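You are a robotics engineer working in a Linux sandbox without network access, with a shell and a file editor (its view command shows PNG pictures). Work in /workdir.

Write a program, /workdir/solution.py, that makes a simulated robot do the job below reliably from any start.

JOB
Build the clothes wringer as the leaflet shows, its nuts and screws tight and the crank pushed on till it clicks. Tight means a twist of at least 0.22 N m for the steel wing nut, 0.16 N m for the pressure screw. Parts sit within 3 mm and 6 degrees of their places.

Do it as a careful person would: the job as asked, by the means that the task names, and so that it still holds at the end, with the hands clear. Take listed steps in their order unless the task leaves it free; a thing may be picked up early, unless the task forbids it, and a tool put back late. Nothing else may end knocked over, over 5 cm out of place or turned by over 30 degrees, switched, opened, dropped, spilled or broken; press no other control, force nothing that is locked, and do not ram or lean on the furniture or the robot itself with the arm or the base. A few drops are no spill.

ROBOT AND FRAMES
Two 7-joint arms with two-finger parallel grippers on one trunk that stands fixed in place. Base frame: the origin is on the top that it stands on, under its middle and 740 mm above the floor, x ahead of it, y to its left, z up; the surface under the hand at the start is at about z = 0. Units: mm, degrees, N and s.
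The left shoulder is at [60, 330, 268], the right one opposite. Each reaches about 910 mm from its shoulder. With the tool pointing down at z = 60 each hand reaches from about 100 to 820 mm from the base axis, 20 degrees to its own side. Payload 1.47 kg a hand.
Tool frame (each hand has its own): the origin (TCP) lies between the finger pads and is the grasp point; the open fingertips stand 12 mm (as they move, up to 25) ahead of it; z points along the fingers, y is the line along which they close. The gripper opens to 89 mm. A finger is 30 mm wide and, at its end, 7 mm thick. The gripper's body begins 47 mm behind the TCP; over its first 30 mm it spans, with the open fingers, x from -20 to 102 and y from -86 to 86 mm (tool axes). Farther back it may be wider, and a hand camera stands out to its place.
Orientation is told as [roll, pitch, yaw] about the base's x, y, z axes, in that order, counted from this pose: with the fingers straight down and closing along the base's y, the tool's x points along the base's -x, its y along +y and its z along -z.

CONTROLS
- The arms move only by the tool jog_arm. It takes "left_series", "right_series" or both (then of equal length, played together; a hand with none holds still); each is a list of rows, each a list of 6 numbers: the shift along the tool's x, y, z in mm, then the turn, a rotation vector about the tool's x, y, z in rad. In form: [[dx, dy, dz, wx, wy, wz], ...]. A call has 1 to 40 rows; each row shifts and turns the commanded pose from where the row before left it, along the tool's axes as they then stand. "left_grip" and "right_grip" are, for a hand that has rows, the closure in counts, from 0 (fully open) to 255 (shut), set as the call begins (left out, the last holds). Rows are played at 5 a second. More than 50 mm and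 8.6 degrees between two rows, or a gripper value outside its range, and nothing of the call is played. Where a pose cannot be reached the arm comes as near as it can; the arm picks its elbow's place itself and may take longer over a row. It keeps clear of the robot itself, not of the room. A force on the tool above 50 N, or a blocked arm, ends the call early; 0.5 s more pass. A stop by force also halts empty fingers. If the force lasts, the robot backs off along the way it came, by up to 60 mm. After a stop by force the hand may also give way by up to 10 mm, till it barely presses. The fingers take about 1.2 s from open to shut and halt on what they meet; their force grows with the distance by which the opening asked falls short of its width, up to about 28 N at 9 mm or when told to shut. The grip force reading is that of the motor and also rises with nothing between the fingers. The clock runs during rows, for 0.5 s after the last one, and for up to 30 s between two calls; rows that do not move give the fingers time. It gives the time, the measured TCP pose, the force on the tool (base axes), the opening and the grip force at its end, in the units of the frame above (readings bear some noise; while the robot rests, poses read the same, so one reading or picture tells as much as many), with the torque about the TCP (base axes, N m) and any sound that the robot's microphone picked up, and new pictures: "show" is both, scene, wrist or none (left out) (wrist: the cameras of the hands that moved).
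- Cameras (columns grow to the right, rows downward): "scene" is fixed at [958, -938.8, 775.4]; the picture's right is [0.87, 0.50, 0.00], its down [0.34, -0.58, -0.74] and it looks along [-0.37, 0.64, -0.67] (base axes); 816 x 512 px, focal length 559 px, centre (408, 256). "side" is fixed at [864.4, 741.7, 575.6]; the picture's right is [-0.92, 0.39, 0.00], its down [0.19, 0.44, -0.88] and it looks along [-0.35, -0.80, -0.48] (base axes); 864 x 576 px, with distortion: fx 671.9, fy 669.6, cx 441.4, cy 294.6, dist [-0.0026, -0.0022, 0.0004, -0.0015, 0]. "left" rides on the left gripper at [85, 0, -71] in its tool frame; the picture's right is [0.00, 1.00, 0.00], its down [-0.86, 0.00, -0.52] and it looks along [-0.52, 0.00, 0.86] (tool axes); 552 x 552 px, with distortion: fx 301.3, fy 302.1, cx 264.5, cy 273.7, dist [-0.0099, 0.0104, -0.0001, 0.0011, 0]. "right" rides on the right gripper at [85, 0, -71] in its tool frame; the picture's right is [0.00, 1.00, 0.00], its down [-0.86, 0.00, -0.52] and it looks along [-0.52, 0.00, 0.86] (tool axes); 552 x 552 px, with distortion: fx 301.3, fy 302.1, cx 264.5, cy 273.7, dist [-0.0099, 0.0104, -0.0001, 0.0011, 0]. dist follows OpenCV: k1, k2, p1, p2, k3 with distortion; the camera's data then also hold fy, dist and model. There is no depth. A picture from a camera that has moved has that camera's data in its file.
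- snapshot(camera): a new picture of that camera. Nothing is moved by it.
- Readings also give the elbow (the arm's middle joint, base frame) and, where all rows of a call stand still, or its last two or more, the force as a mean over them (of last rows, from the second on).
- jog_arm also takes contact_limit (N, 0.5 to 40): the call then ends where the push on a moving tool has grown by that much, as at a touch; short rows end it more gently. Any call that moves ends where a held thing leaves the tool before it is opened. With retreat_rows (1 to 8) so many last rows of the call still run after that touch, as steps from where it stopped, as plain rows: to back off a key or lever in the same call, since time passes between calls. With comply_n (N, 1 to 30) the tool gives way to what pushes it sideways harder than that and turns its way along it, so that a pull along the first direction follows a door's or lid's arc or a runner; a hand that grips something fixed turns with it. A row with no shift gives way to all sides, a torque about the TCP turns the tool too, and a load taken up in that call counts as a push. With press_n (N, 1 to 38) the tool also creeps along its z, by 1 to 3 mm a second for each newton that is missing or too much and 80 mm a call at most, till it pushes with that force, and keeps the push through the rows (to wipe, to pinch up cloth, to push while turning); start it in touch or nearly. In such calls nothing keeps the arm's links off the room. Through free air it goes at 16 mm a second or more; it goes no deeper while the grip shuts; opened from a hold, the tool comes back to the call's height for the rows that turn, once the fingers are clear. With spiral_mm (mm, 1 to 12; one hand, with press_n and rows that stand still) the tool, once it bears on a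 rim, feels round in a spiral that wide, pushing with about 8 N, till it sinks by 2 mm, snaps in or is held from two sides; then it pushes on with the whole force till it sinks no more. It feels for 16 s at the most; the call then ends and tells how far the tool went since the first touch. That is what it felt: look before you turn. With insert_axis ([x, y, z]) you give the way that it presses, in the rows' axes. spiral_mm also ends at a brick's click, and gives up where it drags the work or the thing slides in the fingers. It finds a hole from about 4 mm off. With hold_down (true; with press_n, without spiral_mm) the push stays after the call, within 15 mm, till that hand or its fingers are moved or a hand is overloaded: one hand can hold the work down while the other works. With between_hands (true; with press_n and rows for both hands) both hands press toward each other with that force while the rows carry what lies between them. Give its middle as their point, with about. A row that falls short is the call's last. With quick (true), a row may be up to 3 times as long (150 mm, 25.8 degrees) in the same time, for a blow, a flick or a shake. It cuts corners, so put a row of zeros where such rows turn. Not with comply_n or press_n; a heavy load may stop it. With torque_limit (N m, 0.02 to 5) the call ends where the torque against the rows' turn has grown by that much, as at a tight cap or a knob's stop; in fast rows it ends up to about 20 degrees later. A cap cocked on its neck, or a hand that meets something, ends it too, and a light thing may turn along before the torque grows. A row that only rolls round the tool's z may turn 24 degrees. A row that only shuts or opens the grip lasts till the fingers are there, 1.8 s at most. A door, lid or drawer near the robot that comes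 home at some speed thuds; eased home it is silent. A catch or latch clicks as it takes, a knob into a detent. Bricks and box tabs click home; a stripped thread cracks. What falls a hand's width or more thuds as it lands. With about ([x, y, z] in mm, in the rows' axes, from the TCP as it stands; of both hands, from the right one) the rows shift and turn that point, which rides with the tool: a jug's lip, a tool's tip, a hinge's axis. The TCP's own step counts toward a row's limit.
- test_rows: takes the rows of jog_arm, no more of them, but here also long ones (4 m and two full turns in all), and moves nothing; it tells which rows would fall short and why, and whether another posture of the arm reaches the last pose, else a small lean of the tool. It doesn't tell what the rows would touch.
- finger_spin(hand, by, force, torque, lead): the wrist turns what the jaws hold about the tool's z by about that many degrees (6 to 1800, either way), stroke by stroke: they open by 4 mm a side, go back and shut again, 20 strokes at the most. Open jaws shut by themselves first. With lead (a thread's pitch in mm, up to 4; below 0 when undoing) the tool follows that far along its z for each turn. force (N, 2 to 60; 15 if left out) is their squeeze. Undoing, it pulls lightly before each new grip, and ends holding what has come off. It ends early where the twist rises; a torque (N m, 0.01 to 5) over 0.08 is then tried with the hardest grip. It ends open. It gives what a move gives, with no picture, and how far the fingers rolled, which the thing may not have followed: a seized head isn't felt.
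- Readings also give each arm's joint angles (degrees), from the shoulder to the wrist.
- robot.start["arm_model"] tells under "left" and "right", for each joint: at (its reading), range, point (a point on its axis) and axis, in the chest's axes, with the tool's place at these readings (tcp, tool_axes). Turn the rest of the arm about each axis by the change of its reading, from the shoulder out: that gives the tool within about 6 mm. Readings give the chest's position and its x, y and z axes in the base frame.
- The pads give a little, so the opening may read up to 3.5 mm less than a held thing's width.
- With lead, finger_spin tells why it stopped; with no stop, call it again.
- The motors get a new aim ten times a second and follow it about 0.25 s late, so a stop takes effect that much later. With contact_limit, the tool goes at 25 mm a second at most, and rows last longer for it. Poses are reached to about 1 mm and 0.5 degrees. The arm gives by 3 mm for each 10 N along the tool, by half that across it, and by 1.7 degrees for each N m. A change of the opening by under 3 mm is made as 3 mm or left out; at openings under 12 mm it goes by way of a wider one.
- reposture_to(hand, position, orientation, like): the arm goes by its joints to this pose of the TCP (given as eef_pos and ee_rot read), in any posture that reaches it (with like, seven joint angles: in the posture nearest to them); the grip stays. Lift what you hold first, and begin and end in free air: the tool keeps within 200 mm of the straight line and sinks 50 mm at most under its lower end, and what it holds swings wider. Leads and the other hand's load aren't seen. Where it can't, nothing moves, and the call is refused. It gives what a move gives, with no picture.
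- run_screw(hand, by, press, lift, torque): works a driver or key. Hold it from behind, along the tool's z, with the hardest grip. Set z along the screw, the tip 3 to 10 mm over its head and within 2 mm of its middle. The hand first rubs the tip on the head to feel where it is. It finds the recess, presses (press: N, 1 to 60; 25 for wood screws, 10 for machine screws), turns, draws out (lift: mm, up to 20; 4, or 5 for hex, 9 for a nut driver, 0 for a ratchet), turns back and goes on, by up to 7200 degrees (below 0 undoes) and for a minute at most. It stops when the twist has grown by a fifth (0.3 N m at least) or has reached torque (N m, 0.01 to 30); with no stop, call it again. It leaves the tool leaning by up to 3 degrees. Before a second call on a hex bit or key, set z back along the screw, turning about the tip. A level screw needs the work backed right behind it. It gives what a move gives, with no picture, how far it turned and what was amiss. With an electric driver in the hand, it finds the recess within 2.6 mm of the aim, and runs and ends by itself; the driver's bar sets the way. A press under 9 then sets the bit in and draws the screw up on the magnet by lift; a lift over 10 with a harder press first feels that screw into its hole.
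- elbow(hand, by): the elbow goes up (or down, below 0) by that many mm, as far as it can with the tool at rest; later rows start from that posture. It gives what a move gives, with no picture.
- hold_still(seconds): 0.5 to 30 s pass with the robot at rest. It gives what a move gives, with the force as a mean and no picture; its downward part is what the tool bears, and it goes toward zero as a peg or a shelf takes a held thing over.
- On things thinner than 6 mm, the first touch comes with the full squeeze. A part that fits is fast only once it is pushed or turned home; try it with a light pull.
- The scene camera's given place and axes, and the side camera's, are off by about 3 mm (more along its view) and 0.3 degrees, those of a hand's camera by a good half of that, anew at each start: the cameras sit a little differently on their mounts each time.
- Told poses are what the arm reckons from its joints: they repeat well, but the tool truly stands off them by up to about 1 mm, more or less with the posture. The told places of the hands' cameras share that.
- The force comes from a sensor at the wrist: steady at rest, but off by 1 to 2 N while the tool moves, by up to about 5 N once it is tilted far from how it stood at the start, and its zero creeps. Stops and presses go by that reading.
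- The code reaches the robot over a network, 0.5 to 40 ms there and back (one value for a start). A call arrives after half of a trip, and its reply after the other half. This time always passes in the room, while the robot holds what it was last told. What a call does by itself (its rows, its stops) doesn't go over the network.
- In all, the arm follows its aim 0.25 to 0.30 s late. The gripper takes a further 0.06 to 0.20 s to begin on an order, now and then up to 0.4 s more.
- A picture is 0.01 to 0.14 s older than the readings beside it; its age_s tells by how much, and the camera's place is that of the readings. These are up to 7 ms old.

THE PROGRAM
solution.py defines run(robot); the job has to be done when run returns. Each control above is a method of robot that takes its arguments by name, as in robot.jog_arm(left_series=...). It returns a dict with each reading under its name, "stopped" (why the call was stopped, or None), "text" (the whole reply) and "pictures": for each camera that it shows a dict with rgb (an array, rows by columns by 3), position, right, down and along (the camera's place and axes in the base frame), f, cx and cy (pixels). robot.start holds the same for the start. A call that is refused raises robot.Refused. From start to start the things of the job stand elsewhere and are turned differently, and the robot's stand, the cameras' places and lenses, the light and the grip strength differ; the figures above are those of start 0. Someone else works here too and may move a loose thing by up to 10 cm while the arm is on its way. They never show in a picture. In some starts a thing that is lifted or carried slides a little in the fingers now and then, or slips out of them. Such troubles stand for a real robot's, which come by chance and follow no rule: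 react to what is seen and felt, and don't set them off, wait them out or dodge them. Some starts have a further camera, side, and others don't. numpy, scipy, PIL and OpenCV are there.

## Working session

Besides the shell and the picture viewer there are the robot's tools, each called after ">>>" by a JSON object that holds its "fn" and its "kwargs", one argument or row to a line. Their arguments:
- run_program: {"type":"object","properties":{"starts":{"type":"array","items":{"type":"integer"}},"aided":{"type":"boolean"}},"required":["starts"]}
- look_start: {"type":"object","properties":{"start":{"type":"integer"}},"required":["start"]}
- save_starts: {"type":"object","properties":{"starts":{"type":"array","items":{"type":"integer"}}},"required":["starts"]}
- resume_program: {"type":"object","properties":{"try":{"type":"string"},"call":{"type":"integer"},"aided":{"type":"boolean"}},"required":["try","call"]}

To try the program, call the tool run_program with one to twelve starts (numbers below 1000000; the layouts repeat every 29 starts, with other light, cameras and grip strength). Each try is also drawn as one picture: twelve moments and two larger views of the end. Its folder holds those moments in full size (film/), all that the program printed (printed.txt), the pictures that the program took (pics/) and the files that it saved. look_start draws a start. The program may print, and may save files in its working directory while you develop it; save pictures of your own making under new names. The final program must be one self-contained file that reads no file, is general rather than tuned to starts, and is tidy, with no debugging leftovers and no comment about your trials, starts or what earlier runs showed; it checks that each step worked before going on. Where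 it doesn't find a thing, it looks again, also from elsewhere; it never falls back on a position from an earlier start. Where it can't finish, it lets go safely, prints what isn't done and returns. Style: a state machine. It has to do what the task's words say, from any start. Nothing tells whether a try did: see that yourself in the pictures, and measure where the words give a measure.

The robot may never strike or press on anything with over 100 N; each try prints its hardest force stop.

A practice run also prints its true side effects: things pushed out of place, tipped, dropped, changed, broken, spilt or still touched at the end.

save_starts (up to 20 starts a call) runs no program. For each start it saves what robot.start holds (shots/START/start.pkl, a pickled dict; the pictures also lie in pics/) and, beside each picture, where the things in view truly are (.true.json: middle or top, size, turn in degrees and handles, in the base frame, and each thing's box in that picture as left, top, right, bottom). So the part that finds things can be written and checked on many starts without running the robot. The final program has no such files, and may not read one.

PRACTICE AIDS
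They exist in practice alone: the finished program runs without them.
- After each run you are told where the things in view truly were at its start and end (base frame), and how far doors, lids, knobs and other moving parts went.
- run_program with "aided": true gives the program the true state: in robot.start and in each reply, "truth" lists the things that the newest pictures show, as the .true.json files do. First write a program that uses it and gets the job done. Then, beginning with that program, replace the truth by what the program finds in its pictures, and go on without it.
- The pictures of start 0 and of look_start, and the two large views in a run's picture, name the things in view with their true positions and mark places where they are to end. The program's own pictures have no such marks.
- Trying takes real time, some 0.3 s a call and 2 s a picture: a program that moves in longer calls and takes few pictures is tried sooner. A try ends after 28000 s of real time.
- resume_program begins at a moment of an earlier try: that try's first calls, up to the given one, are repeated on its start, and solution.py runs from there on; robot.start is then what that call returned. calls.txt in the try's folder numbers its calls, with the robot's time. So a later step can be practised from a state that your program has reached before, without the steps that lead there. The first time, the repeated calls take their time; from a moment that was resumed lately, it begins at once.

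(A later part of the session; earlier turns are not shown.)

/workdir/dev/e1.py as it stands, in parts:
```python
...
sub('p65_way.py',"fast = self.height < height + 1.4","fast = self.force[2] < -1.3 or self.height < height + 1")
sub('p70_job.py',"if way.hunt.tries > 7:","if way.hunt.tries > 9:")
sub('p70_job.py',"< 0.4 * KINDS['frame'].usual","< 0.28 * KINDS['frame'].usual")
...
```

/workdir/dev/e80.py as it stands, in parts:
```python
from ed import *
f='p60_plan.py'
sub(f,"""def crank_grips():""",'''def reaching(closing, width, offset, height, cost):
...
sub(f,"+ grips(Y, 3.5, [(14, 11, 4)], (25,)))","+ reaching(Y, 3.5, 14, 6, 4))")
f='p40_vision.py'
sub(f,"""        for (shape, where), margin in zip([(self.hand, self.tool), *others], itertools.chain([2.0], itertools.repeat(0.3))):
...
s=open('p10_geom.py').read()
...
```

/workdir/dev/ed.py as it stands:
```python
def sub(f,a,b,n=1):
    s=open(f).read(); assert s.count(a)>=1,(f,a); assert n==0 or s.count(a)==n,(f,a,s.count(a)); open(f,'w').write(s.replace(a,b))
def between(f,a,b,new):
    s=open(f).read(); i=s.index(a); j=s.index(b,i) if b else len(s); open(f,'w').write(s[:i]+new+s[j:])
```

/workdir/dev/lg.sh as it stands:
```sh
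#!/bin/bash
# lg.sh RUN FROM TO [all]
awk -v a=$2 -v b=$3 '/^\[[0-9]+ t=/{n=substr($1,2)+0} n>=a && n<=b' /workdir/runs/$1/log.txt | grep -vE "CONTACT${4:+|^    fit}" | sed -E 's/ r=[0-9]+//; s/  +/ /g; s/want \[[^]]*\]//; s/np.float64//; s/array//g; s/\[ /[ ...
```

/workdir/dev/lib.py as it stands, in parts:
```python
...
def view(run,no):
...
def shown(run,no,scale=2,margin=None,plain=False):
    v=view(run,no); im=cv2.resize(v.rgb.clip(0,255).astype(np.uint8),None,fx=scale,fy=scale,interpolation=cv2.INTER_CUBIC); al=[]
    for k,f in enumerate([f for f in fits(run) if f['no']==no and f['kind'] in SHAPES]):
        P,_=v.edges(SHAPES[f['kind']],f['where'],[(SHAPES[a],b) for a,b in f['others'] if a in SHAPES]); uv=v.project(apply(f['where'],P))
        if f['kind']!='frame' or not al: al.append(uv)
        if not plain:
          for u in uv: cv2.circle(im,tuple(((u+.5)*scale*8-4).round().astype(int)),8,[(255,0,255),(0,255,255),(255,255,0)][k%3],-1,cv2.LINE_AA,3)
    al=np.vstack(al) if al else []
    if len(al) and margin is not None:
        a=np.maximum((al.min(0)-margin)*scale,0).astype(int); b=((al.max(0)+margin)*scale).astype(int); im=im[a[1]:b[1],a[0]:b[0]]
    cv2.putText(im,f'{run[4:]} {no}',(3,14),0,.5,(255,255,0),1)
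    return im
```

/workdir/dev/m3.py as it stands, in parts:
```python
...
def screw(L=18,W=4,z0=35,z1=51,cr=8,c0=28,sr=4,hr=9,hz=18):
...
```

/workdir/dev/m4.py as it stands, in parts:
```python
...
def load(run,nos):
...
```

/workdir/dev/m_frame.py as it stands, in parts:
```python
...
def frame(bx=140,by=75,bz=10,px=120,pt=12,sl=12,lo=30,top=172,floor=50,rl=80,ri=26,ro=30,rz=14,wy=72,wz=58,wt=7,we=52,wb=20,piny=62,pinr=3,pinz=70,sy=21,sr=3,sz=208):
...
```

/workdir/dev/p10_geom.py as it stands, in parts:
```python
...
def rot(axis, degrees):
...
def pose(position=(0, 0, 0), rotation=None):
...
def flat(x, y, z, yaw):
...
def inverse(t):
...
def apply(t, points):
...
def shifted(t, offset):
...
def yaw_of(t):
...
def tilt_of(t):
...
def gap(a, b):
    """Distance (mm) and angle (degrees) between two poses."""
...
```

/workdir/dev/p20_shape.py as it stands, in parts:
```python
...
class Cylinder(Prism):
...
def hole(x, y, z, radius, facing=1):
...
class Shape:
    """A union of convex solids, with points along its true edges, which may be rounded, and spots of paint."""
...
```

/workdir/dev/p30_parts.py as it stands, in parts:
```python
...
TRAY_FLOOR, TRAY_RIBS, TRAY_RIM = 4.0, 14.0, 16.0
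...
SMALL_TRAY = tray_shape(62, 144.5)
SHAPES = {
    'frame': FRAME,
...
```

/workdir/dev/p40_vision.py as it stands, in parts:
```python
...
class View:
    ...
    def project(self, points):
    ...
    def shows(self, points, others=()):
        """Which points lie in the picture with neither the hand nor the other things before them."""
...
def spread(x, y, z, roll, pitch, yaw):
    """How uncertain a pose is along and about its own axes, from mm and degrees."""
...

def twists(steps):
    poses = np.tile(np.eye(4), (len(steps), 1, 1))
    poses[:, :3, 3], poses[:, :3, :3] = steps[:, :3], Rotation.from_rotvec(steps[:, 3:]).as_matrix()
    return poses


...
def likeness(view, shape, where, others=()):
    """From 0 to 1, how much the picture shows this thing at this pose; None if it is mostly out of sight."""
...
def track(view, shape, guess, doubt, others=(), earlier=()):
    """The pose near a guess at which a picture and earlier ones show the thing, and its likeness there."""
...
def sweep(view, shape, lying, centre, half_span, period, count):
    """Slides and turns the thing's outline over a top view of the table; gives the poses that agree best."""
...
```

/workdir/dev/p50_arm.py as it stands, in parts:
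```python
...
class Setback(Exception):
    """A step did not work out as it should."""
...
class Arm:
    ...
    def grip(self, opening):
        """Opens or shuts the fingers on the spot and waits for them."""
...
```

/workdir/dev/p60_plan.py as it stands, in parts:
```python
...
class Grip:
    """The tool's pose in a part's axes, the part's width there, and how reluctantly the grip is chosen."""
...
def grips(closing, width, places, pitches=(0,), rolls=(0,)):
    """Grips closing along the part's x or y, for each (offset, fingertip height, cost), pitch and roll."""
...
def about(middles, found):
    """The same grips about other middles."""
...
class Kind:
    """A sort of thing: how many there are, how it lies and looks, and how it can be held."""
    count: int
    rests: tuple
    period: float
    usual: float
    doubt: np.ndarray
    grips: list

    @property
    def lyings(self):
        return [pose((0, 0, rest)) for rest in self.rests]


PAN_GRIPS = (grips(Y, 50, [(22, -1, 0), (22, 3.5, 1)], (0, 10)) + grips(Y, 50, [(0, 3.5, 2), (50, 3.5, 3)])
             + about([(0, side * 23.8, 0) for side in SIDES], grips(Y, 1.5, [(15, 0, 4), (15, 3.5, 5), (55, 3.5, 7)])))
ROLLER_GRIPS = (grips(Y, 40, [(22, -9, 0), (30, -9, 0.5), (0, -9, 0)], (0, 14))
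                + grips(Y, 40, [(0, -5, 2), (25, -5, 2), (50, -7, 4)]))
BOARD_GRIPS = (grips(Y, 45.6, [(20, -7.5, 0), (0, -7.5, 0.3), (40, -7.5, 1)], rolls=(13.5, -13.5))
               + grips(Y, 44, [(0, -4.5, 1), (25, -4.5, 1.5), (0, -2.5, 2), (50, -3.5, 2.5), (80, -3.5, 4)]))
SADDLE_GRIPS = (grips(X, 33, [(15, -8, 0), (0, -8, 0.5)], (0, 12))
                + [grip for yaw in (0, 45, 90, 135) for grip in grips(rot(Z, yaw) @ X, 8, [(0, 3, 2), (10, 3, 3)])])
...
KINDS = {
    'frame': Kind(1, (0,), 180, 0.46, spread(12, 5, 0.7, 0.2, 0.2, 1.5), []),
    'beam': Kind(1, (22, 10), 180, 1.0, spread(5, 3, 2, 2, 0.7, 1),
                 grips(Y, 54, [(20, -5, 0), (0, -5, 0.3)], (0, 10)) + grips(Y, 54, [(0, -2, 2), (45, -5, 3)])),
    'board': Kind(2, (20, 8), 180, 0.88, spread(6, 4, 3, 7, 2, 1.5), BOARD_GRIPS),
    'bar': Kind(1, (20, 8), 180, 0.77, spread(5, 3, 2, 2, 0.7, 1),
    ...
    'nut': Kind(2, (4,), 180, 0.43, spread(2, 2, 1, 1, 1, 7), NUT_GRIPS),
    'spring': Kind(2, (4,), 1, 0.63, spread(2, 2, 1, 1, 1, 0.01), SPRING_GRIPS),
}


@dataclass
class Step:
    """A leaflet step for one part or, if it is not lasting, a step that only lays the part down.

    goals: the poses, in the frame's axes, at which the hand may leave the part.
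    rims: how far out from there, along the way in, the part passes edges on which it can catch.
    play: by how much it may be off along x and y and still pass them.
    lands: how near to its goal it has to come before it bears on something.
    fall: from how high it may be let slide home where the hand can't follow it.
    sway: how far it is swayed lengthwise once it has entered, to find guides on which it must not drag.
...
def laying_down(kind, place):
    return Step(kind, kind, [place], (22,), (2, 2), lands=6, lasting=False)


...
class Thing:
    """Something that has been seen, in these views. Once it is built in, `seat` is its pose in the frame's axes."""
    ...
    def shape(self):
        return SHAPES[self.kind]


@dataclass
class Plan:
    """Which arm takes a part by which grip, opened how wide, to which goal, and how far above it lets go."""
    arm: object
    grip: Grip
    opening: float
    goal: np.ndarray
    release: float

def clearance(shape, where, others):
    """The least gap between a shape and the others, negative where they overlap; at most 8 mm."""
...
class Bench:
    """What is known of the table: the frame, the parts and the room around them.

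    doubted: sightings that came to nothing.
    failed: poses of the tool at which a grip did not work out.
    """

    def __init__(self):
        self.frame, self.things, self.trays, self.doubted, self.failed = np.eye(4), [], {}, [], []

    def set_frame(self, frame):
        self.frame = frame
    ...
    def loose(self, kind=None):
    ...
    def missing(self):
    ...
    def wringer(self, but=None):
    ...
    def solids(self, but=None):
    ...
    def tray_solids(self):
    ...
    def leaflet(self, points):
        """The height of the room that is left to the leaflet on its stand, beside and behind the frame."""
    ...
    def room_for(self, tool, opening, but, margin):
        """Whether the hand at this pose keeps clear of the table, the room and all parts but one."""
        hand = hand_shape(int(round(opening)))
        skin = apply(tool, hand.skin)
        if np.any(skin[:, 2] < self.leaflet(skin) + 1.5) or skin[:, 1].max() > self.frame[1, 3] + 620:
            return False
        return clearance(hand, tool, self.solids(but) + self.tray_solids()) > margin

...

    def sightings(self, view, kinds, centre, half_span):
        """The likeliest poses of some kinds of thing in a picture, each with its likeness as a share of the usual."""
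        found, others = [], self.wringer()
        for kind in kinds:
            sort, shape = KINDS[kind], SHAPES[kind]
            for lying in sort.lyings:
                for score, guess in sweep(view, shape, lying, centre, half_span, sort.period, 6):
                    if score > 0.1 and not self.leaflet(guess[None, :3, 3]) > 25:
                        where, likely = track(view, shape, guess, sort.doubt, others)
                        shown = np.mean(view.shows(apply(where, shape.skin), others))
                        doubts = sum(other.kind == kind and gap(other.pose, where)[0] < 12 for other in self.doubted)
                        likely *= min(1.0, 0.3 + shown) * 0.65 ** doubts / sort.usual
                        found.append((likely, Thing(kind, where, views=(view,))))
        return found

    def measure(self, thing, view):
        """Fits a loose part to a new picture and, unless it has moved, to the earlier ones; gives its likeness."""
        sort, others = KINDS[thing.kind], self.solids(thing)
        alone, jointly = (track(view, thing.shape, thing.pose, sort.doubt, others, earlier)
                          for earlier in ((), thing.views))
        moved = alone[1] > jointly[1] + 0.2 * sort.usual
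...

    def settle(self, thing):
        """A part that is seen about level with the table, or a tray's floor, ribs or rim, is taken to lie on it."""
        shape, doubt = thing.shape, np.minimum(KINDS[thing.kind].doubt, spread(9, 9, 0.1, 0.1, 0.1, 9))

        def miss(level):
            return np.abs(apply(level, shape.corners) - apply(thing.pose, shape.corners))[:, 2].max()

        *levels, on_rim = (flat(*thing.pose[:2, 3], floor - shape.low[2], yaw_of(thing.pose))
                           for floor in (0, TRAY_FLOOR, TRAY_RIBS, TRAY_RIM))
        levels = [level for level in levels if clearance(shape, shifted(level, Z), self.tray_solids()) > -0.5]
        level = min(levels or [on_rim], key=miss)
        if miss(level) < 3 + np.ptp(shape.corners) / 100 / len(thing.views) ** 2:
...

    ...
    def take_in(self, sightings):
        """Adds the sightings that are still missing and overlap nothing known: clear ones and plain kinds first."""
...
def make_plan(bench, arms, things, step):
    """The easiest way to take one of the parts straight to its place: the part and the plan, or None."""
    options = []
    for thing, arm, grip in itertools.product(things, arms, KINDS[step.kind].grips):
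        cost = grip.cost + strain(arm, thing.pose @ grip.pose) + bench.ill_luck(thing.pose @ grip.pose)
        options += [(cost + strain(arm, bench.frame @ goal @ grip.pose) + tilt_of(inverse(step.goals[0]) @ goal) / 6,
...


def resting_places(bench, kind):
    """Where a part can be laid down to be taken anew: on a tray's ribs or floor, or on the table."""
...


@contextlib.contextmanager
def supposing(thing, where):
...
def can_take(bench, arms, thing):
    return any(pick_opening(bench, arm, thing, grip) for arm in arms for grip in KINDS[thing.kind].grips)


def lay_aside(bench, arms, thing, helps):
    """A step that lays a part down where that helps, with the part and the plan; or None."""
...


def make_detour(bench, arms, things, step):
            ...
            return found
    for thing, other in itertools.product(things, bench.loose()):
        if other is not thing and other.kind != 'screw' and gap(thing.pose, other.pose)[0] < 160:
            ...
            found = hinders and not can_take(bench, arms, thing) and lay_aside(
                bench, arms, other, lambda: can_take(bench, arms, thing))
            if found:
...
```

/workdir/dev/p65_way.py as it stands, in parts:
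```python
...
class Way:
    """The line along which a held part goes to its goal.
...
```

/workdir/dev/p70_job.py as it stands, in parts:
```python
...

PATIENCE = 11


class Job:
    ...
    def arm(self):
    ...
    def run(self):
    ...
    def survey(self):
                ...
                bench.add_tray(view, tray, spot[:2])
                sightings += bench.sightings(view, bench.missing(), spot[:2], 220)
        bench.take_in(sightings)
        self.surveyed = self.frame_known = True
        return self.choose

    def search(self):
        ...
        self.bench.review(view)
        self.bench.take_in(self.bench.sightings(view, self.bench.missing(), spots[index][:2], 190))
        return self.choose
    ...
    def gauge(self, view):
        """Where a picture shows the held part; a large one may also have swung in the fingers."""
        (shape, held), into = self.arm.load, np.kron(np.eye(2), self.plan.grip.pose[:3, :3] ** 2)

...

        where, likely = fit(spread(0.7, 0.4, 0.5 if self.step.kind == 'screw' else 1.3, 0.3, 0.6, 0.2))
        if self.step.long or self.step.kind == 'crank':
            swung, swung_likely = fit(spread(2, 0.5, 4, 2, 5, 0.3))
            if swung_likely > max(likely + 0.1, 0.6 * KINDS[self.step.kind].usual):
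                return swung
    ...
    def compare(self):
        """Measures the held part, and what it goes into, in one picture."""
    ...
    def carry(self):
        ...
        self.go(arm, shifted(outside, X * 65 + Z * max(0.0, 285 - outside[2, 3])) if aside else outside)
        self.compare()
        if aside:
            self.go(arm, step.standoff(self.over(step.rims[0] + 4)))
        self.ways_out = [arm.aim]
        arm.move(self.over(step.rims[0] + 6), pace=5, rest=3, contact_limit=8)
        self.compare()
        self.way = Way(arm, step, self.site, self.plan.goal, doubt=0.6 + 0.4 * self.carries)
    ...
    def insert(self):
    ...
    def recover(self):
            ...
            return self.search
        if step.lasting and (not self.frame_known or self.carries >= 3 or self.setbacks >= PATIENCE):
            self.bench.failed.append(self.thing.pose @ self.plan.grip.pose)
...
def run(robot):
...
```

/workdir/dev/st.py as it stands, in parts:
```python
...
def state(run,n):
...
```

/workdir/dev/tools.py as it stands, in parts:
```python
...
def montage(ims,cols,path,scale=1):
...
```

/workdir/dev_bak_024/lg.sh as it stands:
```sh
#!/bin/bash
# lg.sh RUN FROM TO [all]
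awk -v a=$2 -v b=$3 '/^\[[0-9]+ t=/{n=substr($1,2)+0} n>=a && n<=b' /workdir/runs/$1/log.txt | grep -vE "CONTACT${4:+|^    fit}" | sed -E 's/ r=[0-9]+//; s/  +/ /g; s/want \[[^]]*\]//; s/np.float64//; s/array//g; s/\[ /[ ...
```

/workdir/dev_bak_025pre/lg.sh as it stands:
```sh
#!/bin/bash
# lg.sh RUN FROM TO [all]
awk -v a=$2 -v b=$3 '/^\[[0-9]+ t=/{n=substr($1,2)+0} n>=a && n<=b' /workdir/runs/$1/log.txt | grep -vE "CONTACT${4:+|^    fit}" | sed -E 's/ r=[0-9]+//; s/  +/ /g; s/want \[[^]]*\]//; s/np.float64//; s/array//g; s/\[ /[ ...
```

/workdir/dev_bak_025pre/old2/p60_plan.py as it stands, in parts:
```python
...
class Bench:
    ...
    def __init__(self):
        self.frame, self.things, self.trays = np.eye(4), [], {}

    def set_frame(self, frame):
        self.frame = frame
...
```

View /workdir/pics/m.png

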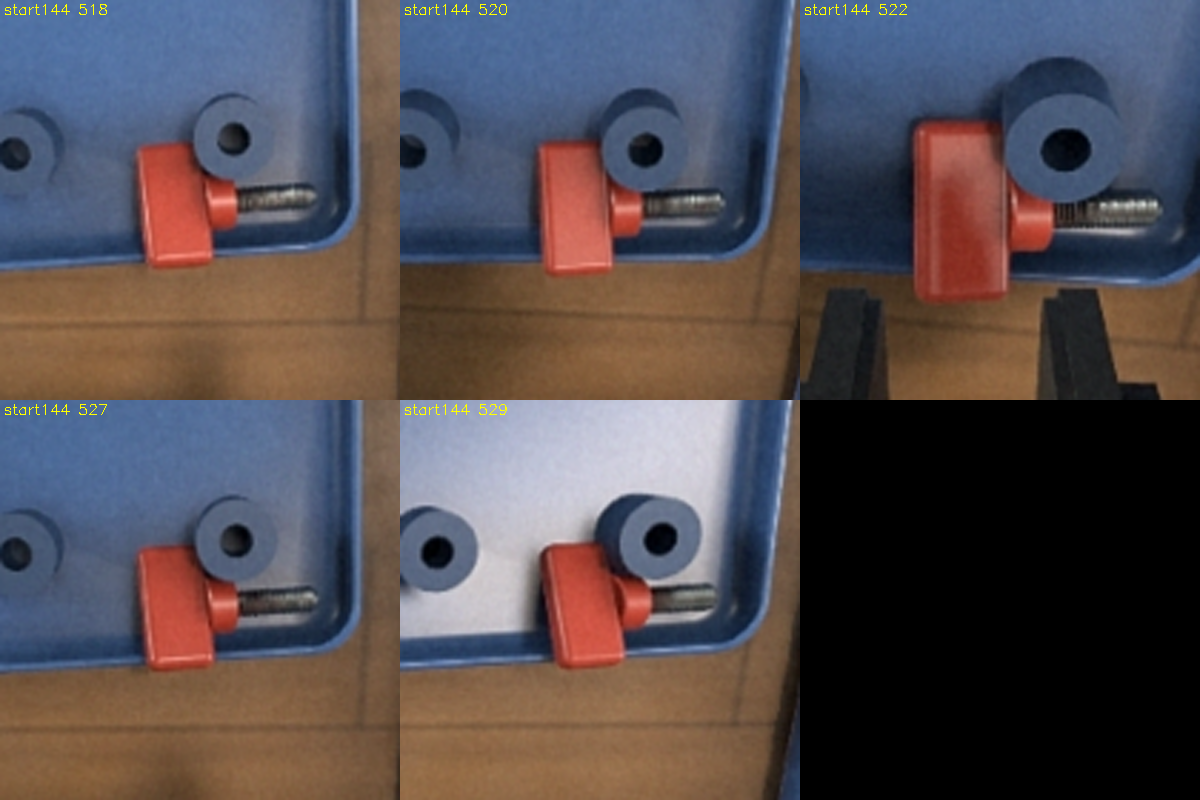

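```bash
cd /workdir/dev && ./lg.sh 026_start132 695 730 | head -70; echo ...; ./lg.sh 026_start132 805 840 | head -60
```

```text
[695 t=1398] choose: far feed board 
[695 t=1398] approach: far feed board ('right', ([-20. , 3.67, 15.27]), (0.0), 59.6, 0.0, True, 20)
 fit v699 board d [2.29 1.47 2.95 -0.22 0.22 -0.04] like 0.72
 fit v699 board d [-0.12 1.3 2.64 -0.68 -0.69 0.06] like 0.71
 fit v701 board d [2.29 0.38 -0.46 0.71 0.76 -0.05] like 0.94
 fit v701 board d [0.24 0.12 -0.98 0.22 0.5 0.01] like 0.93
 fit v701 board d [-0.65 -0.3 0.37 -0.12 0.15 -0.08] like 0.94
[701 t=1406] take: far feed board 
[704 t=1412] carry: far feed board (45.6, ([1.6 , -0.3 , -0.1 , 0.05, 0.26, -0.08]))
 fit v706 board d [0.32 -0.31 0.93 -0.11 -0.13 0.02] like 0.67
 fit v706 board d [1.14 -0.62 0.16 -4.36 0.39 0.03] like 0.75
 fit v706 frame d [0. -0.13 -0. -0. -0.01 0.09] like 0.26
 fit v708 board d [0.72 -0.03 0.29 -0.16 -0.01 -0.01] like 0.77
 fit v708 board d [0.61 -0.45 -0.9 -6.61 0.58 0.02] like 0.89
 fit v708 frame d [-0.51 0.61 -0.02 -0.02 -0. -0.04] like 0.44
 t1423 h 15.8/12.4 off [1.6 3.1 -0.9]  F [-0.5 5.6 0.8] T [-0.49 -0.05 0.04] 
 t1424 h 13.5/11.2 off [-0.3 4.2 -0.1]  F [-0. 3.4 1.4] T [-0.29 -0.03 0.07] 
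 t1425 h 11.2/10.0 off [-0.8 4.2 0.1]  F [0.2 2.5 0.2] T [-0.22 0.02 0.05] 
[711 t=1425] insert: far feed board 
 STOP t1426 h 10.7/9.5 off [-0.6 4.2 0.1]  F [-0.2 2.2 0.1] T [-0.18 -0.03 0.05] 
 t1427 h 11.3/9.5 off [0.2 4.9 0.1]  F [-0.2 0. 0.] T [-0.06 -0.02 0.05] 
 t1428 h 10.4/8.5 off [0.5 4.1 -0.1]  F [-0.6 2.9 0.9] T [-0.3 -0.06 0.03] 
 t1430 h 8.6/7.4 off [-0.3 3.6 0.1]  F [-0.5 0.1 -0.1] T [0.03 -0.11 0.07] 
 STOP t1431 h 5.6/5.6 off [-0.2 5.7 0.3]  F [-1.2 -0.4 0.9] T [-0.05 -0.27 0.09] 
 t1432 h 5.4/4.5 off [0. 4.8 0.3]  F [-0.7 -0.7 3.3] T [-0.12 -0.2 0.11] 
[717 t=1432] try_beside: far feed board 
 t1434 h 9.8/9.9 off [0.1 4.8 0.1]  F [-0.6 -0.1 -0.] T [-0.05 -0.05 0.05] 
 t1435 h 9.6/9.8 off [0.5 3. -0.1]  F [-1.5 8.6 -2.4] T [-0.5 -0.18 0.04] 
 t1436 h 8.4/8.6 off [-0.4 2.4 0.1]  F [-0.4 1.1 -1.9] T [-0.04 -0.04 0.06] 
 t1437 h 7.0/7.4 off [0.1 1.8 0.1]  F [-0.7 0.1 -0.3] T [-0.07 -0.09 0.06] 
[721 t=1437] insert: far feed board 
 STOP t1439 h 5.1/5.2 off [0.2 2.9 0.1]  F [-0.8 -0.7 1.1] T [-0.01 -0.22 0.01] 
 t1440 h 5.0/4.0 off [0.5 2.5 0.1]  F [-1. -0.7 3.4] T [-0.01 -0.17 0.03] 
[723 t=1440] try_beside: far feed board 
 t1441 h 8.9/9.5 off [0.5 2.9 0.1]  F [-0.9 0.4 -1.5] T [-0.01 -0.11 0.02] 
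 fit v725 board d [-0.19 0.07 -0.19 -0.14 -0.22 0.05] like 0.87
 fit v725 board d [-0.44 0.03 -0.4 -1.74 -0.16 0.05] like 0.88
 t1443 h 8.5/9.4 off [0.3 2.2 0.1]  F [-0.4 6.8 -3.7] T [-0.38 -0.07 0.1] 
 t1444 h 8.0/8.2 off [-0.5 1.7 0.1]  F [-0.3 1.1 -1.3] T [-0.06 -0.1 0.1] 
 t1445 h 7.6/7.0 off [-0.6 1.7 0.1]  F [-0.7 -0.2 -0.3] T [-0.02 -0.08 0.05] 
[728 t=1445] insert: far feed board 
 STOP t1446 h 4.9/5.0 off [-0.3 2.2 0.1]  F [-1.1 0. 0.8] T [-0.06 -0.16 0.06] 
 t1448 h 4.9/3.8 off [-0.3 2.3 0.1]  F [-0.7 -1.4 3.] T [-0.09 -0.17 0.06] 
[730 t=1448] try_beside: far feed board 
 t1449 h 8.4/9.4 off [0.1 2.5 0.1]  F [-0.6 0.2 -2.] T [0.05 -0.05 0.04] 
 t1450 h 8.0/9.3 off [0. 1.6 0.1]  F [-1.9 7.5 -4.8] T [-0.33 -0.12 0.03] 
 t1451 h 7.6/8.1 off [-0. 1.7 0.1]  F [-0.6 0.9 -0.7] T [-0.04 -0.11 0.07] 
 t1452 h 6.9/6.9 off [-0. 1.7 0.1]  F [-0.5 0.2 -0.1] T [-0.05 -0.04 0.04] 
...
[806 t=1538] carry: far feed board (44.3, ([0.8 , -1.5 , 0.3 , 0.21, 0. , -0.15]))
 fit v810 board d [0.27 0.07 0.09 -0.09 -0.15 -0.01] like 0.83
 fit v810 board d [-0.53 -0.01 -0.37 -3.64 -0.07 -0.] like 0.86
 fit v810 frame d [0. 0. 0. 0. 0. 0.] like -1.00
Setback: the right arm was stopped: stopped in row 13 (right hand): the force on the tool changed by as much as was asked; the commanded pose now lies on the row's line, 
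[811 t=1546] recover: far feed board 
[813 t=1549] carry: far feed board (44.3, ([1.6 , -0.8 , -0.2 , 0.12, 0.14, -0.09]))
 fit v815 board d [0.13 -0. -0.04 -0.05 0.07 0.] like 0.85
 fit v815 board d [-0.73 -0.08 -0.52 -3.58 0.12 0.01] like 0.93
 fit v815 frame d [-0. -0.48 -0.02 0. 0. -0.01] like -1.00
 fit v817 board d [0.1 0.01 0.08 -0.1 -0.06 -0.01] like 0.82
 fit v817 board d [-0.95 -0.06 -0.39 -3.63 -0. -0.] like 0.88
 fit v817 frame d [0.48 1.04 0.05 0.01 0.01 -0.05] like 0.42
 t1556 h 15.1/12.4 off [0.7 2.4 -0.1]  F [0.6 0.8 0.7] T [-0.16 0.08 0.01] 
 t1558 h 14.7/11.2 off [0.4 2.5 -0.]  F [1.5 1.8 1.5] T [-0.22 0.17 0.05] 
 t1559 h 11.8/10.0 off [0.4 2.5 -0.1]  F [0.6 1.8 -0.4] T [-0.24 0.01 0.02] 
[820 t=1559] insert: far feed board 
 STOP t1560 h 11.1/10.0 off [0.3 2.8 -0.1]  F [-0.6 0.9 -4.5] T [0.08 -0. -0.01] 
 t1561 h 11.3/10.0 off [0.4 3.1 -0.3]  F [-0.4 4.5 -5.3] T [-0.15 -0.03 0.01] 
 t1562 h 10.7/8.9 off [-0.1 3.4 -0.1]  F [1. -0.5 -2.2] T [0.03 0.15 0.02] 
 t1563 h 10.5/7.8 off [-0. 3.2 -0.1]  F [0.5 0.4 -1.2] T [-0.06 0.1 -0.] 
 t1564 h 8.0/6.7 off [-0.2 2.2 0.8]  F [0.1 -3.7 -3.1] T [0.35 0.05 0.01] 
 STOP t1566 h 5.4/5.3 off [1. 1.4 -0.2]  F [0.2 -3.7 -3.2] T [0.31 0.04 0.02] 
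 t1567 h 5.3/4.3 off [0.9 1.7 -0.4]  F [2.1 -3.2 -0.6] T [0.31 0.05 0.04] 
 t1568 h 3.2/3.2 off [1.4 0.3 -0.]  F [2.2 -3.6 -3.2] T [0.39 0.02 0.07] 
 STOP t1570 h 2.2/2.4 off [1.5 0.2 0.]  F [0.9 -3.8 -1.6] T [0.36 0. 0.03] 
 t1571 h 2.1/1.1 off [1.5 0.2 0.1]  F [0.7 -1.6 -1.2] T [0.4 0.01 0.03] 
 t1572 h 2.1/-0.0 off [1.5 0.2 0.1]  F [0.9 -2.7 0.9] T [0.38 -0.01 0.03] 
 t1573 h 2.1/-1.1 off [1.5 0.1 0.1]  F [2. -2.7 2.5] T [0.42 0. 0.08] 
 t1574 h 2.1/-2.2 off [1.5 0.1 0.1]  F [1.1 -2.1 3.8] T [0.45 0.02 0.04] 
[833 t=1574] let_go: far feed board 
[835 t=1578] check: far feed board 
 fit v839 board d [0.06 0.44 0.3 0.52 -0.33 -0.09] like 0.93
 fit v839 board d [0.04 0.45 0.29 0.57 -0.34 -0.1] like 0.93
 INSPECT far feed board like 1.06 [0.06 0.44 0.3 0.52 -0.33 -0.09]
[839 t=1584] choose: crank 
[839 t=1584] approach: crank ('right', ([0. , 22.7 , 21.81]), 1.1, 24.0, 0.0, True, 66)
 fit v841 crank d [-0.49 -0.57 0.75 0.22 -0.03 0.24] like 0.61
 fit v841 crank d [-0.3 -0.29 -0.27 0.64 -0.5 0.17] like 0.60
 fit v841 crank d [0.06 0.39 0.08 0.13 -0.08 -0.04] like 0.60
 fit v843 crank d [-0.85 1.41 0.33 -0.27 -0.29 -0.22] like 0.56
 fit v843 crank d [-0.14 -0.51 0.07 0.42 -0.31 0.07] like 0.46
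 fit v843 crank d [-0.05 0.61 0.05 0.14 -0.09 0.06] like 0.44
```

```bash
cd /workdir/dev && python - <<'E'
from lib import *
ims=[]
def crop(run,no,p,half=50,scale=4):
    v=view(run,no); u=v.project(np.array([p],float))[0].round().astype(int)
    im=np.pad(v.rgb.clip(0,255).astype(np.uint8),((400,400),(400,400),(0,0)))[u[1]+400-half:u[1]+400+half,u[0]+400-half:u[0]+400+half]
    im=cv2.resize(im,(400,400),interpolation=cv2.INTER_CUBIC); cv2.putText(im,f'{run[4:]} {no}',(3,14),0,.5,(255,255,0),1); return im
for n in (39,42,44,52): ims.append(crop('025_start8',n,(640,-10,12),80))
ns=[int(f[-8:-4]) for f in sorted(glob.glob('/workdir/runs/026_start144/v*.pkl'))]
print([n for n in ns if 495<n<520])
for n in [n for n in ns if 500<n<514][-2:]: ims.append(crop('026_start144',n,(610,-300,20),70))
montage(ims,3,'/workdir/pics/m.png')
E
```

```text
[506, 508, 510, 518]
```

View /workdir/pics/m.png

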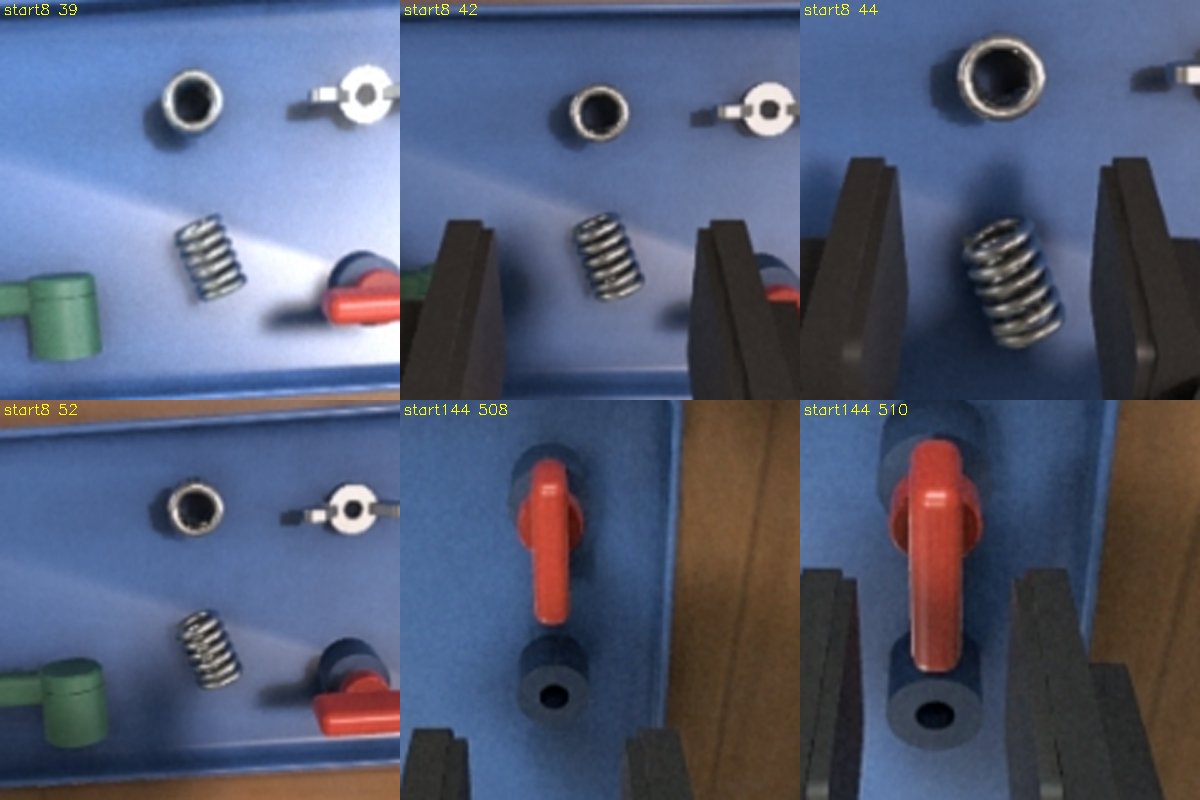

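```bash
cd /workdir/dev && cat > t80.py <<'E'
from st import *
import st,re,collections
real=st.view
st.view=lambda *a:None
out=[]
for d in sorted(glob.glob('/workdir/runs/02[246]_start*')):
    run=d.split('/')[-1]; prev=None
    for l in open(d+'/log.txt'):
        m=re.match(r'\[(\d+) t=\d+ r=\d+\] (\w+): (.*)',l)
        if not m: continue
        if m[2]=='insert' and prev=='carry' and 'board' in m[3]:
            try: j=state(run,int(m[1]))
            except Exception as e: prev=m[2]; continue
            if j.step.lasting and j.arm.load:
                out.append((round(gap(j.arm.load[1],inverse(j.plan.grip.pose))[1],1),round(j.arm.opening,1),j.plan.grip.width,run[:3]+run[9:],int(m[1])))
        prev=m[2]
print(len(out),sorted(out)[::-1][:14])
E
timeout 550 python t80.py
python - <<'E'
import sys; sys.path.insert(0,'/workdir/dev')
from lib import *
run='026_start144'
vs=[view(run,n) for n in (518,520,522,527,529)]
v=vs[0]
best=[]
for x0,y0 in ((628,-335),(630,-330),(625,-270)):
  for r in (10,10.5,11,11.5,12):
    sh=Shape([Cylinder((0,0),r,2,-22,0,'blue',rims=(False,True))],[hole(0,0,0,4.5)],3)
    w=flat(x0,y0,26,0)
    w,l=track(vs[2],sh,w,spread(8,8,4,.01,.01,.01),(),vs[:2]+vs[3:])
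    print(r,w[:3,3],[round(likeness(u,sh,w) or 0,2) for u in vs])
E
grep "pressure screw" /workdir/runs/026_start144/log.txt | grep -c . ; grep -m3 "took in" /workdir/runs/026_start144/log.txt | cut -c1-900
```

```text
43 [(7.0, 44.3, 45.6, '026132', 820), (6.7, 45.0, 45.6, '026132', 711), (5.1, 44.8, 45.6, '02448', 618), (4.8, 44.5, 45.6, '026123', 733), (4.6, 45.2, 45.6, '02448', 658), (1.0, 45.6, 45.6, '026130', 626), (0.9, 45.3, 45.6, '026116', 614), (0.6, 45.2, 45.6, '026121', 700), (0.5, 45.3, 45.6, '026127', 632), (0.5, 45.2, 45.6, '026119', 704), (0.5, 45.2, 45.6, '02456', 589), (0.4, 45.6, 45.6, '026130', 594), (0.4, 45.5, 45.6, '026116', 591), (0.4, 45.5, 45.6, '02454', 589)]
10 [ 626.29 -328.4    26.22] [0.65, 0.65, 0.61, 0.65, 0.65]
10.5 [ 625.78 -328.78   24.49] [0.72, 0.71, 0.77, 0.75, 0.75]
11 [ 625.41 -329.15   22.91] [0.73, 0.74, 0.83, 0.78, 0.75]
11.5 [ 624.96 -329.66   21.35] [0.7, 0.72, 0.74, 0.71, 0.72]
12 [ 624.51 -330.31   19.74] [0.61, 0.63, 0.56, 0.57, 0.68]
10 [ 626.31 -328.4    25.99] [0.64, 0.65, 0.63, 0.64, 0.66]
10.5 [ 625.81 -328.82   24.39] [0.72, 0.72, 0.79, 0.76, 0.75]
11 [ 625.43 -329.15   22.94] [0.73, 0.74, 0.83, 0.78, 0.75]
11.5 [ 625.   -329.65   21.4 ] [0.7, 0.72, 0.74, 0.71, 0.72]
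12 [ 624.38 -330.3    19.52] [0.6, 0.64, 0.57, 0.56, 0.66]
10 [ 622.9  -269.6    24.29] [0.66, 0.55, 0.64, 0.62, 0.71]
10.5 [ 622.71 -269.55   23.73] [0.69, 0.63, 0.81, 0.65, 0.79]
11 [ 622.39 -269.27   22.93] [0.65, 0.62, 0.82, 0.64, 0.83]
11.5 [ 622.04 -269.05   22.18] [0.58, 0.55, 0.72, 0.57, 0.74]
12 [ 622.19 -268.32   21.95] [0.55, 0.49, 0.59, 0.55, 0.62]
43
    took in [('beam', 1.1, [518.0, 133.0, 22.0]), ('board', 1.11, [516.0, 205.0, 20.0]), ('bar', 1.02, [519.0, 64.0, 20.0]), ('pan', np.float64(1.03), [522.0, -5.0, 14.0]), ('crank', 1.03, [621.0, -171.0, 15.0]), ('screw', 1.61, [622.0, -269.0, 4.0]), ('screw', 1.15, [625.0, -330.0, 4.0]), ('nut', 1.5, [680.0, -267.0, 4.0]), ('nut', 1.18, [683.0, -327.0, 4.0]), ('spring', 0.97, [620.0, -217.0, 4.0]), ('spring', 1.04, [678.0, -214.0, 4.0]), ('board', 1.06, [567.0, -663.0, 22.0]), ('crank roller', 1.02, [512.0, -498.0, 24.0]), ('plain roller', 1.19, [525.0, -427.0, 24.0]), ('saddle', 1.5, [484.0, -567.0, 18.0]), ('saddle', 1.34, [409.0, -567.0, 18.0]), ('bearing', 1.15, [640.0, -566.0, 14.0]), ('bearing', 1.46, [566.0, -567.0, 14.0])] missing []
    took in [('screw', 0.71, [610.0, -310.0, 4.0])] missing []
    took in [] missing ['screw']
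```

```bash
cd /workdir && cp -r dev dev_bak_026 2>/dev/null; cd dev && python - <<'E'
from ed import *
# boards that roll in the fingers
sub('p70_job.py',"""        self.compare()
        self.way = Way(""","""        self.compare()
        end = self.bench.frame @ self.plan.goal @ inverse(arm.load[1])
        if step.aslant and self.setbacks < 3 and not self.bench.room_for(end, self.plan.grip.width, self.thing, 0):
            self.carries = CARRIES
            raise Setback(f'the {step.name} lies askew in the fingers')
        self.way = Way(""")
sub('p70_job.py',"PATIENCE = 11\n","PATIENCE, CARRIES = 11, 3\n")
sub('p70_job.py',"self.carries >= 3 or","self.carries >= CARRIES or")
# toppled parts
sub('p30_parts.py',"""SHAPES = {""","""SOCKET = Shape([Cylinder((0, 0), 11, 2, 0, 19)], spacing=4)
SHAPES = {""")
sub('p60_plan.py',"""    grips: list

    @property
    def lyings(self):
        return [pose((0, 0, rest)) for rest in self.rests]
""","""    grips: list
    turn: np.ndarray = None

    @property
    def lyings(self):
        return [pose((0, 0, rest), self.turn) for rest in self.rests]


def on_its_side(rests, period, usual, doubt, found):
    \"\"\"A sort of thing that has toppled toward -y, with its doubt and grips given as it then lies.\"\"\"
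    turn = rot(X, 90)
    return Kind(0, rests, period, usual, in_axes(doubt, turn.T),
                [Grip(pose(rotation=turn.T) @ grip.pose, grip.width, grip.cost) for grip in found], turn)
""")
sub('p40_vision.py',"""def twists(steps):""","""def in_axes(doubt, rotation):
    \"\"\"A doubt along and about the rotation's axes, told in the axes in which the rotation is given.\"\"\"
    return np.sqrt(np.kron(np.eye(2), rotation ** 2) @ doubt ** 2)


def twists(steps):""")
sub('p60_plan.py',"""SPRING_GRIPS),
}
""","""SPRING_GRIPS),
}
TOPPLED = {
    'screw': on_its_side((12,), 360, 0.6, spread(4, 4, 4, 8, 15, 6), (
        about([(0, -41, 0)], grips(X, 36, [(0, -5, 0), (0, -1.5, 1), (12, -3, 2)], rolls=(0, 12, -12, 24, -24)))
        + about([(0, -41, 0)], grips(Y, 18, [(25, -5, 3), (25, -1.5, 4)]))
        + about([(0, -4, 0)], grips(X, 8, [(0, -2.5, 3)], rolls=(0, 20, -20)))
        + about([(0, -32, 0)], grips(X, 36, [(0, -6, 0), (0, -3.5, 1)], (40, 46, 52), (0, 12, -12))))),
    'spring': on_its_side((12.4,), 180, 0.5, spread(3, 3, 1, 0.5, 0.01, 7), about([(0, -12, 0)], (
        grips(X, 17.5, [(0, -5, 0), (14, -5, 2)]) + grips(Y, 24, [(0, -5, 3), (11, -5, 4)])
        + grips(X, 17.5, [(0, -6.5, 0)], (55,))))),
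}
""")
sub('p60_plan.py',"""    return Step(kind, kind, [place], (22,), (2, 2), lands=6, lasting=False)
""","""    rims, play = ((SOCKET.high[2],), (1, 1)) if kind == 'screw' else ((22,), (2, 2))
    return Step(kind, kind, [place], rims, play, lands=8, lasting=False)
""")
sub('p60_plan.py',"""        return SHAPES[self.kind]

""","""        return SHAPES[self.kind]

    @property
    def toppled(self):
        return self.kind in TOPPLED and tilt_of(self.pose) > 45

    @property
    def sort(self):
        return (TOPPLED if self.toppled else KINDS)[self.kind]

""")
sub('p60_plan.py',"""    doubted: sightings""","""    sockets: where the screws stood at first.
    doubted: sightings""")
sub('p60_plan.py',"""        self.frame, self.things, self.trays, self.doubted, self.failed = np.eye(4), [], {}, [], []
""","""        self.frame, self.things, self.trays = np.eye(4), [], {}
        self.sockets, self.doubted, self.failed = [], [], []
""")
sub('p60_plan.py',"""        return clearance(hand, tool, self.solids(but) + self.tray_solids()) > margin""","""        sockets = [(SOCKET, socket) for socket in self.sockets]
        return clearance(hand, tool, self.solids(but) + self.tray_solids() + sockets) > margin""")
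between('p60_plan.py',"    def sightings(self","    def measure(self",'''    def sightings(self, view, centre, half_span, toppled=False):
        """The likeliest poses of the missing parts in a picture, each with its likeness as a share of the usual."""
        found, others = [], self.wringer()
        for kind, sort in [*KINDS.items(), *(TOPPLED.items() if toppled else ())]:
            shape = SHAPES[kind]
            for lying in sort.lyings if kind in self.missing() else ():
                for score, guess in sweep(view, shape, lying, centre, half_span, sort.period, 6):
                    if score > 0.1 and not self.leaflet(guess[None, :3, 3]) > 25:
                        where, likely = track(view, shape, guess, sort.doubt, others)
                        shown = np.mean(view.shows(apply(where, shape.skin), others))
                        doubts = sum(other.sort is sort and gap(other.pose, where)[0] < 12 for other in self.doubted)
                        likely *= min(1.0, 0.3 + shown) * 0.65 ** doubts / sort.usual
                        found.append((likely, Thing(kind, where, views=(view,))))
        return found

''')
sub('p60_plan.py',"sort, others = KINDS[thing.kind], self.solids(thing)","sort, others = thing.sort, self.solids(thing)")
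between('p60_plan.py',"    def settle(self","        levels = [level for level",'''    def settle(self, thing):
        """A part that is seen about level with the table, or a tray's floor, ribs or rim, is taken to lie on it."""
        shape, lying = thing.shape, thing.pose if thing.toppled else flat(*thing.pose[:3, 3], yaw_of(thing.pose))
        doubt = np.minimum(thing.sort.doubt, in_axes(spread(9, 9, 0.1, 0.1, 0.1, 9), thing.sort.lyings[0][:3, :3].T))

        def miss(level):
            return np.abs(apply(level, shape.corners) - apply(thing.pose, shape.corners))[:, 2].max()

        *levels, on_rim = (shifted(lying, Z * (floor - apply(lying, shape.corners)[:, 2].min()))
                           for floor in (0, TRAY_FLOOR, TRAY_RIBS, TRAY_RIM))
''')
sub('p60_plan.py',"""    for thing, arm, grip in itertools.product(things, arms, KINDS[step.kind].grips):
""","""    for thing, arm, grip in [(thing, arm, grip) for thing in things for arm in arms for grip in thing.sort.grips]:
""")
sub('p60_plan.py',"for grip in KINDS[thing.kind].grips)","for grip in thing.sort.grips)")
between('p60_plan.py',"def resting_places(","@contextlib",'''def table_spots(bench):
    return [bench.frame[:2, 3] - (back, 200) for back in (150, 185)]


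def resting_places(bench, kind):
    """Where a part can be put down to be taken anew: in its socket, on a tray's ribs or floor, or on the table."""
    if kind == 'screw':
        return [flat(*socket[:3, 3], yaw) for socket in bench.sockets for yaw in range(0, 360, 30)]
    shape, trays = SHAPES[kind], [(side, tray) for side, tray in sorted(bench.trays.items()) if side]
    foot, size = pose(-np.r_[(shape.low + shape.high)[:2] / 2, shape.low[2]]), np.ptp(shape.corners)
    yaws = (90, 270) if size > 150 else range(0, 360 if kind in TOPPLED else KINDS[kind].period, 90)
    places = [flat(*spot, 0, yaw) for spot in table_spots(bench) for yaw in yaws]
    if kind == 'board':
        places = [tray @ flat(0, y, TRAY_RIBS, yaw) for side, tray in trays
                  for y in ((37, -32) if side > 0 else (100,)) for yaw in (0, 180)] + places
    elif size < 150:
        places = [tray @ flat(x, y, TRAY_FLOOR, yaw) for _, tray in trays for y in (38, -40)
                  for x in ((0, 45, -45) if size < 60 else (0,)) for yaw in yaws] + places
    return [place @ foot for place in places if clearance(shape, shifted(place @ foot, Z), bench.tray_solids()) > 0]


def lying_places(bench, kind):
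    """Where a toppled part can be laid in the open, to be stood up from there."""
    return [flat(*spot, -TRAY_FLOOR, yaw) @ TOPPLED[kind].lyings[0]
            for spot in table_spots(bench) for yaw in range(0, 360, 45)]


''')
between('p60_plan.py',"def lay_aside(","    for thing, other in itertools",'''def lay_aside(bench, arms, thing, places, helps):
    """A step that puts a part down at one of the places where that helps, with the part and the plan; or None."""
    for place in sorted(places(bench, thing.kind), key=lambda place: gap(place, thing.pose)[1] // 45):
        if clearance(thing.shape, place, bench.solids(thing)) > 5:
            step = laying_down(thing.kind, inverse(bench.frame) @ place)
            found = make_plan(bench, arms, [thing], step)
            with supposing(thing, place):
                if found and helps():
                    return step, *found
    return None


def make_detour(bench, arms, things, step):
    """Puts one of the parts where it can be taken to its place, or else a neighbour out of the hand's way."""
    for thing in [thing for thing in things if can_take(bench, arms, thing)]:
        make_ready = functools.partial(lay_aside, bench, arms, thing, resting_places,
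                                       functools.partial(make_plan, bench, arms, [thing], step))
        found = make_ready() or thing.toppled and lay_aside(bench, arms, thing, lying_places, make_ready)
        if found:
            return found
''')
sub('p60_plan.py',"""                bench, arms, other, lambda: can_take""","""                bench, arms, other, resting_places, lambda: can_take""")
sub('p70_job.py',"bench.sightings(view, bench.missing(), spot[:2], 220)","bench.sightings(view, spot[:2], 220)")
sub('p70_job.py',"self.bench.sightings(view, self.bench.missing(), spots[index][:2], 190)","self.bench.sightings(view, spots[index][:2], 190, toppled=True)")
sub('p70_job.py',"""        bench.take_in(sightings)
""","""        bench.take_in(sightings)
        bench.sockets = [screw.pose for screw in bench.loose('screw')]
""")
between('p70_job.py',"        (shape, held), into =","        where, likely = fit(spread(0.7",'''        (shape, held), axes = self.arm.load, self.plan.grip.pose[:3, :3]

        def fit(doubt):
            return track(view, shape, view.tool @ held, in_axes(doubt, axes), self.bench.wringer())

''')
sub('p70_job.py',"""        if self.step.long or self.step.kind == 'crank':
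            swung, swung_likely = fit(spread(2, 0.5, 4, 2, 5, 0.3))
            if swung_likely > max(likely + 0.1, 0.6 * KINDS[self.step.kind].usual):""","""        if self.step.long or self.step.kind == 'crank' or self.thing.toppled:
            swung, swung_likely = fit(spread(2, 0.5, 4, 2, 5, 0.3))
            if swung_likely > max(likely + 0.1, 0.6 * self.thing.sort.usual):""")
E
python - <<'E'
import sys; sys.path.insert(0,'/workdir/dev')
from st import *
for run,n,vs,kind in (('026_start144',516,(518,520,522,527,529),'screw'),('025_start8',37,(39,42,44,52),'spring')):
    ns=[int(f[-8:-4]) for f in sorted(glob.glob(f'/workdir/runs/{run}/s0*.pkl'))]; n=min(ns,key=lambda k:abs(k-n))
    j=state(run,n); b=j.bench; b.sockets=[]
    if kind not in b.missing(): b.things.remove(min(b.loose(kind),key=lambda t:t.pose[0,3]))
    print(run,n,b.missing())
    for no in vs:
        v=view(run,no); t=time.time(); S=b.sightings(v,(620,-310) if kind=='screw' else (640,-10),190,True)
        print(no,round(time.time()-t,1),[(round(l,2),t.toppled,t.pose[:3,3].round().tolist(),t.pose[:3,2].round(2).tolist(),round(t.pose[2,0],2)) for l,t in sorted(S,key=lambda s:-s[0])[:4]])
E
```

```text
026_start144 516 ['screw']
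518 1.4 [(0.74, True, [608.0, -353.0, 11.0], [-0.05, 0.99, 0.13], np.float64(0.36)), (0.67, False, [608.0, -310.0, 4.0], [-0.0, 0.01, 1.0], np.float64(0.0)), (0.64, False, [608.0, -309.0, 4.0], [-0.0, -0.0, 1.0], np.float64(0.0)), (0.57, False, [618.0, -313.0, 4.0], [-0.01, 0.03, 1.0], np.float64(0.01))]
520 1.5 [(0.74, True, [609.0, -353.0, 14.0], [-0.06, 1.0, 0.06], np.float64(-0.17)), (0.72, True, [610.0, -354.0, 16.0], [-0.09, 0.99, 0.04], np.float64(0.05)), (0.7, False, [622.0, -311.0, 4.0], [0.01, -0.0, 1.0], np.float64(-0.0)), (0.68, False, [622.0, -311.0, 4.0], [0.0, 0.0, 1.0], np.float64(-0.0))]
522 1.4 [(0.64, True, [607.0, -353.0, 11.0], [-0.08, 1.0, 0.04], np.float64(0.21)), (0.63, False, [628.0, -309.0, 2.0], [0.0, -0.01, 1.0], np.float64(-0.0)), (0.63, False, [629.0, -309.0, 2.0], [-0.01, -0.01, 1.0], np.float64(0.01)), (0.46, True, [600.0, -271.0, 12.0], [0.1, -0.99, 0.03], np.float64(-0.17))]
527 1.4 [(0.76, True, [608.0, -353.0, 9.0], [-0.05, 0.99, 0.13], np.float64(0.24)), (0.73, True, [609.0, -353.0, 12.0], [-0.09, 0.99, 0.14], np.float64(0.14)), (0.6, False, [608.0, -309.0, 4.0], [0.0, 0.0, 1.0], np.float64(-0.0)), (0.57, False, [617.0, -310.0, 4.0], [-0.0, 0.01, 1.0], np.float64(-0.0))]
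529 1.5 [(0.8, True, [607.0, -355.0, 8.0], [-0.06, 1.0, 0.08], np.float64(0.39)), (0.77, True, [607.0, -352.0, 9.0], [0.0, 0.98, 0.21], np.float64(0.49)), (0.61, True, [617.0, -354.0, 13.0], [-0.27, 0.96, -0.05], np.float64(0.2)), (0.4, False, [618.0, -307.0, 4.0], [0.0, 0.01, 1.0], np.float64(-0.01))]
025_start8 37 ['spring']
39 0.7 [(1.14, False, [668.0, -9.0, 3.0], [0.0, -0.0, 1.0], np.float64(-0.0)), (0.67, True, [611.0, -16.0, 13.0], [0.93, 0.36, -0.0], np.float64(0.0)), (0.49, False, [627.0, -10.0, 4.0], [-0.0, -0.0, 1.0], np.float64(0.0)), (0.48, True, [660.0, 4.0, 12.0], [0.46, -0.89, -0.0], np.float64(-0.0))]
42 0.6 [(1.08, False, [669.0, -10.0, 3.0], [-0.0, -0.0, 1.0], np.float64(0.0)), (0.89, True, [612.0, -16.0, 12.0], [0.94, 0.34, -0.0], np.float64(0.0)), (0.62, False, [631.0, -10.0, 4.0], [-0.0, 0.0, 1.0], np.float64(0.0)), (0.53, True, [607.0, -135.0, 13.0], [0.46, 0.89, 0.0], np.float64(0.0))]
44 0.5 [(1.09, False, [669.0, -10.0, 4.0], [-0.0, 0.0, 1.0], np.float64(0.0)), (0.88, True, [610.0, -17.0, 10.0], [0.94, 0.33, 0.0], np.float64(0.0)), (0.41, False, [669.0, -57.0, 3.0], [0.0, -0.01, 1.0], np.float64(-0.0)), (0.38, True, [663.0, 5.0, 12.0], [0.26, -0.97, -0.0], np.float64(-0.0))]
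52 0.7 [(1.12, False, [673.0, -10.0, 3.0], [0.01, 0.0, 1.0], np.float64(-0.01)), (0.56, True, [582.0, -45.0, 13.0], [0.94, 0.34, 0.0], np.float64(-0.0)), (0.51, False, [672.0, -60.0, 4.0], [-0.0, -0.0, 1.0], np.float64(0.0)), (0.47, True, [667.0, 4.0, 12.0], [0.49, -0.87, -0.0], np.float64(0.0))]
```

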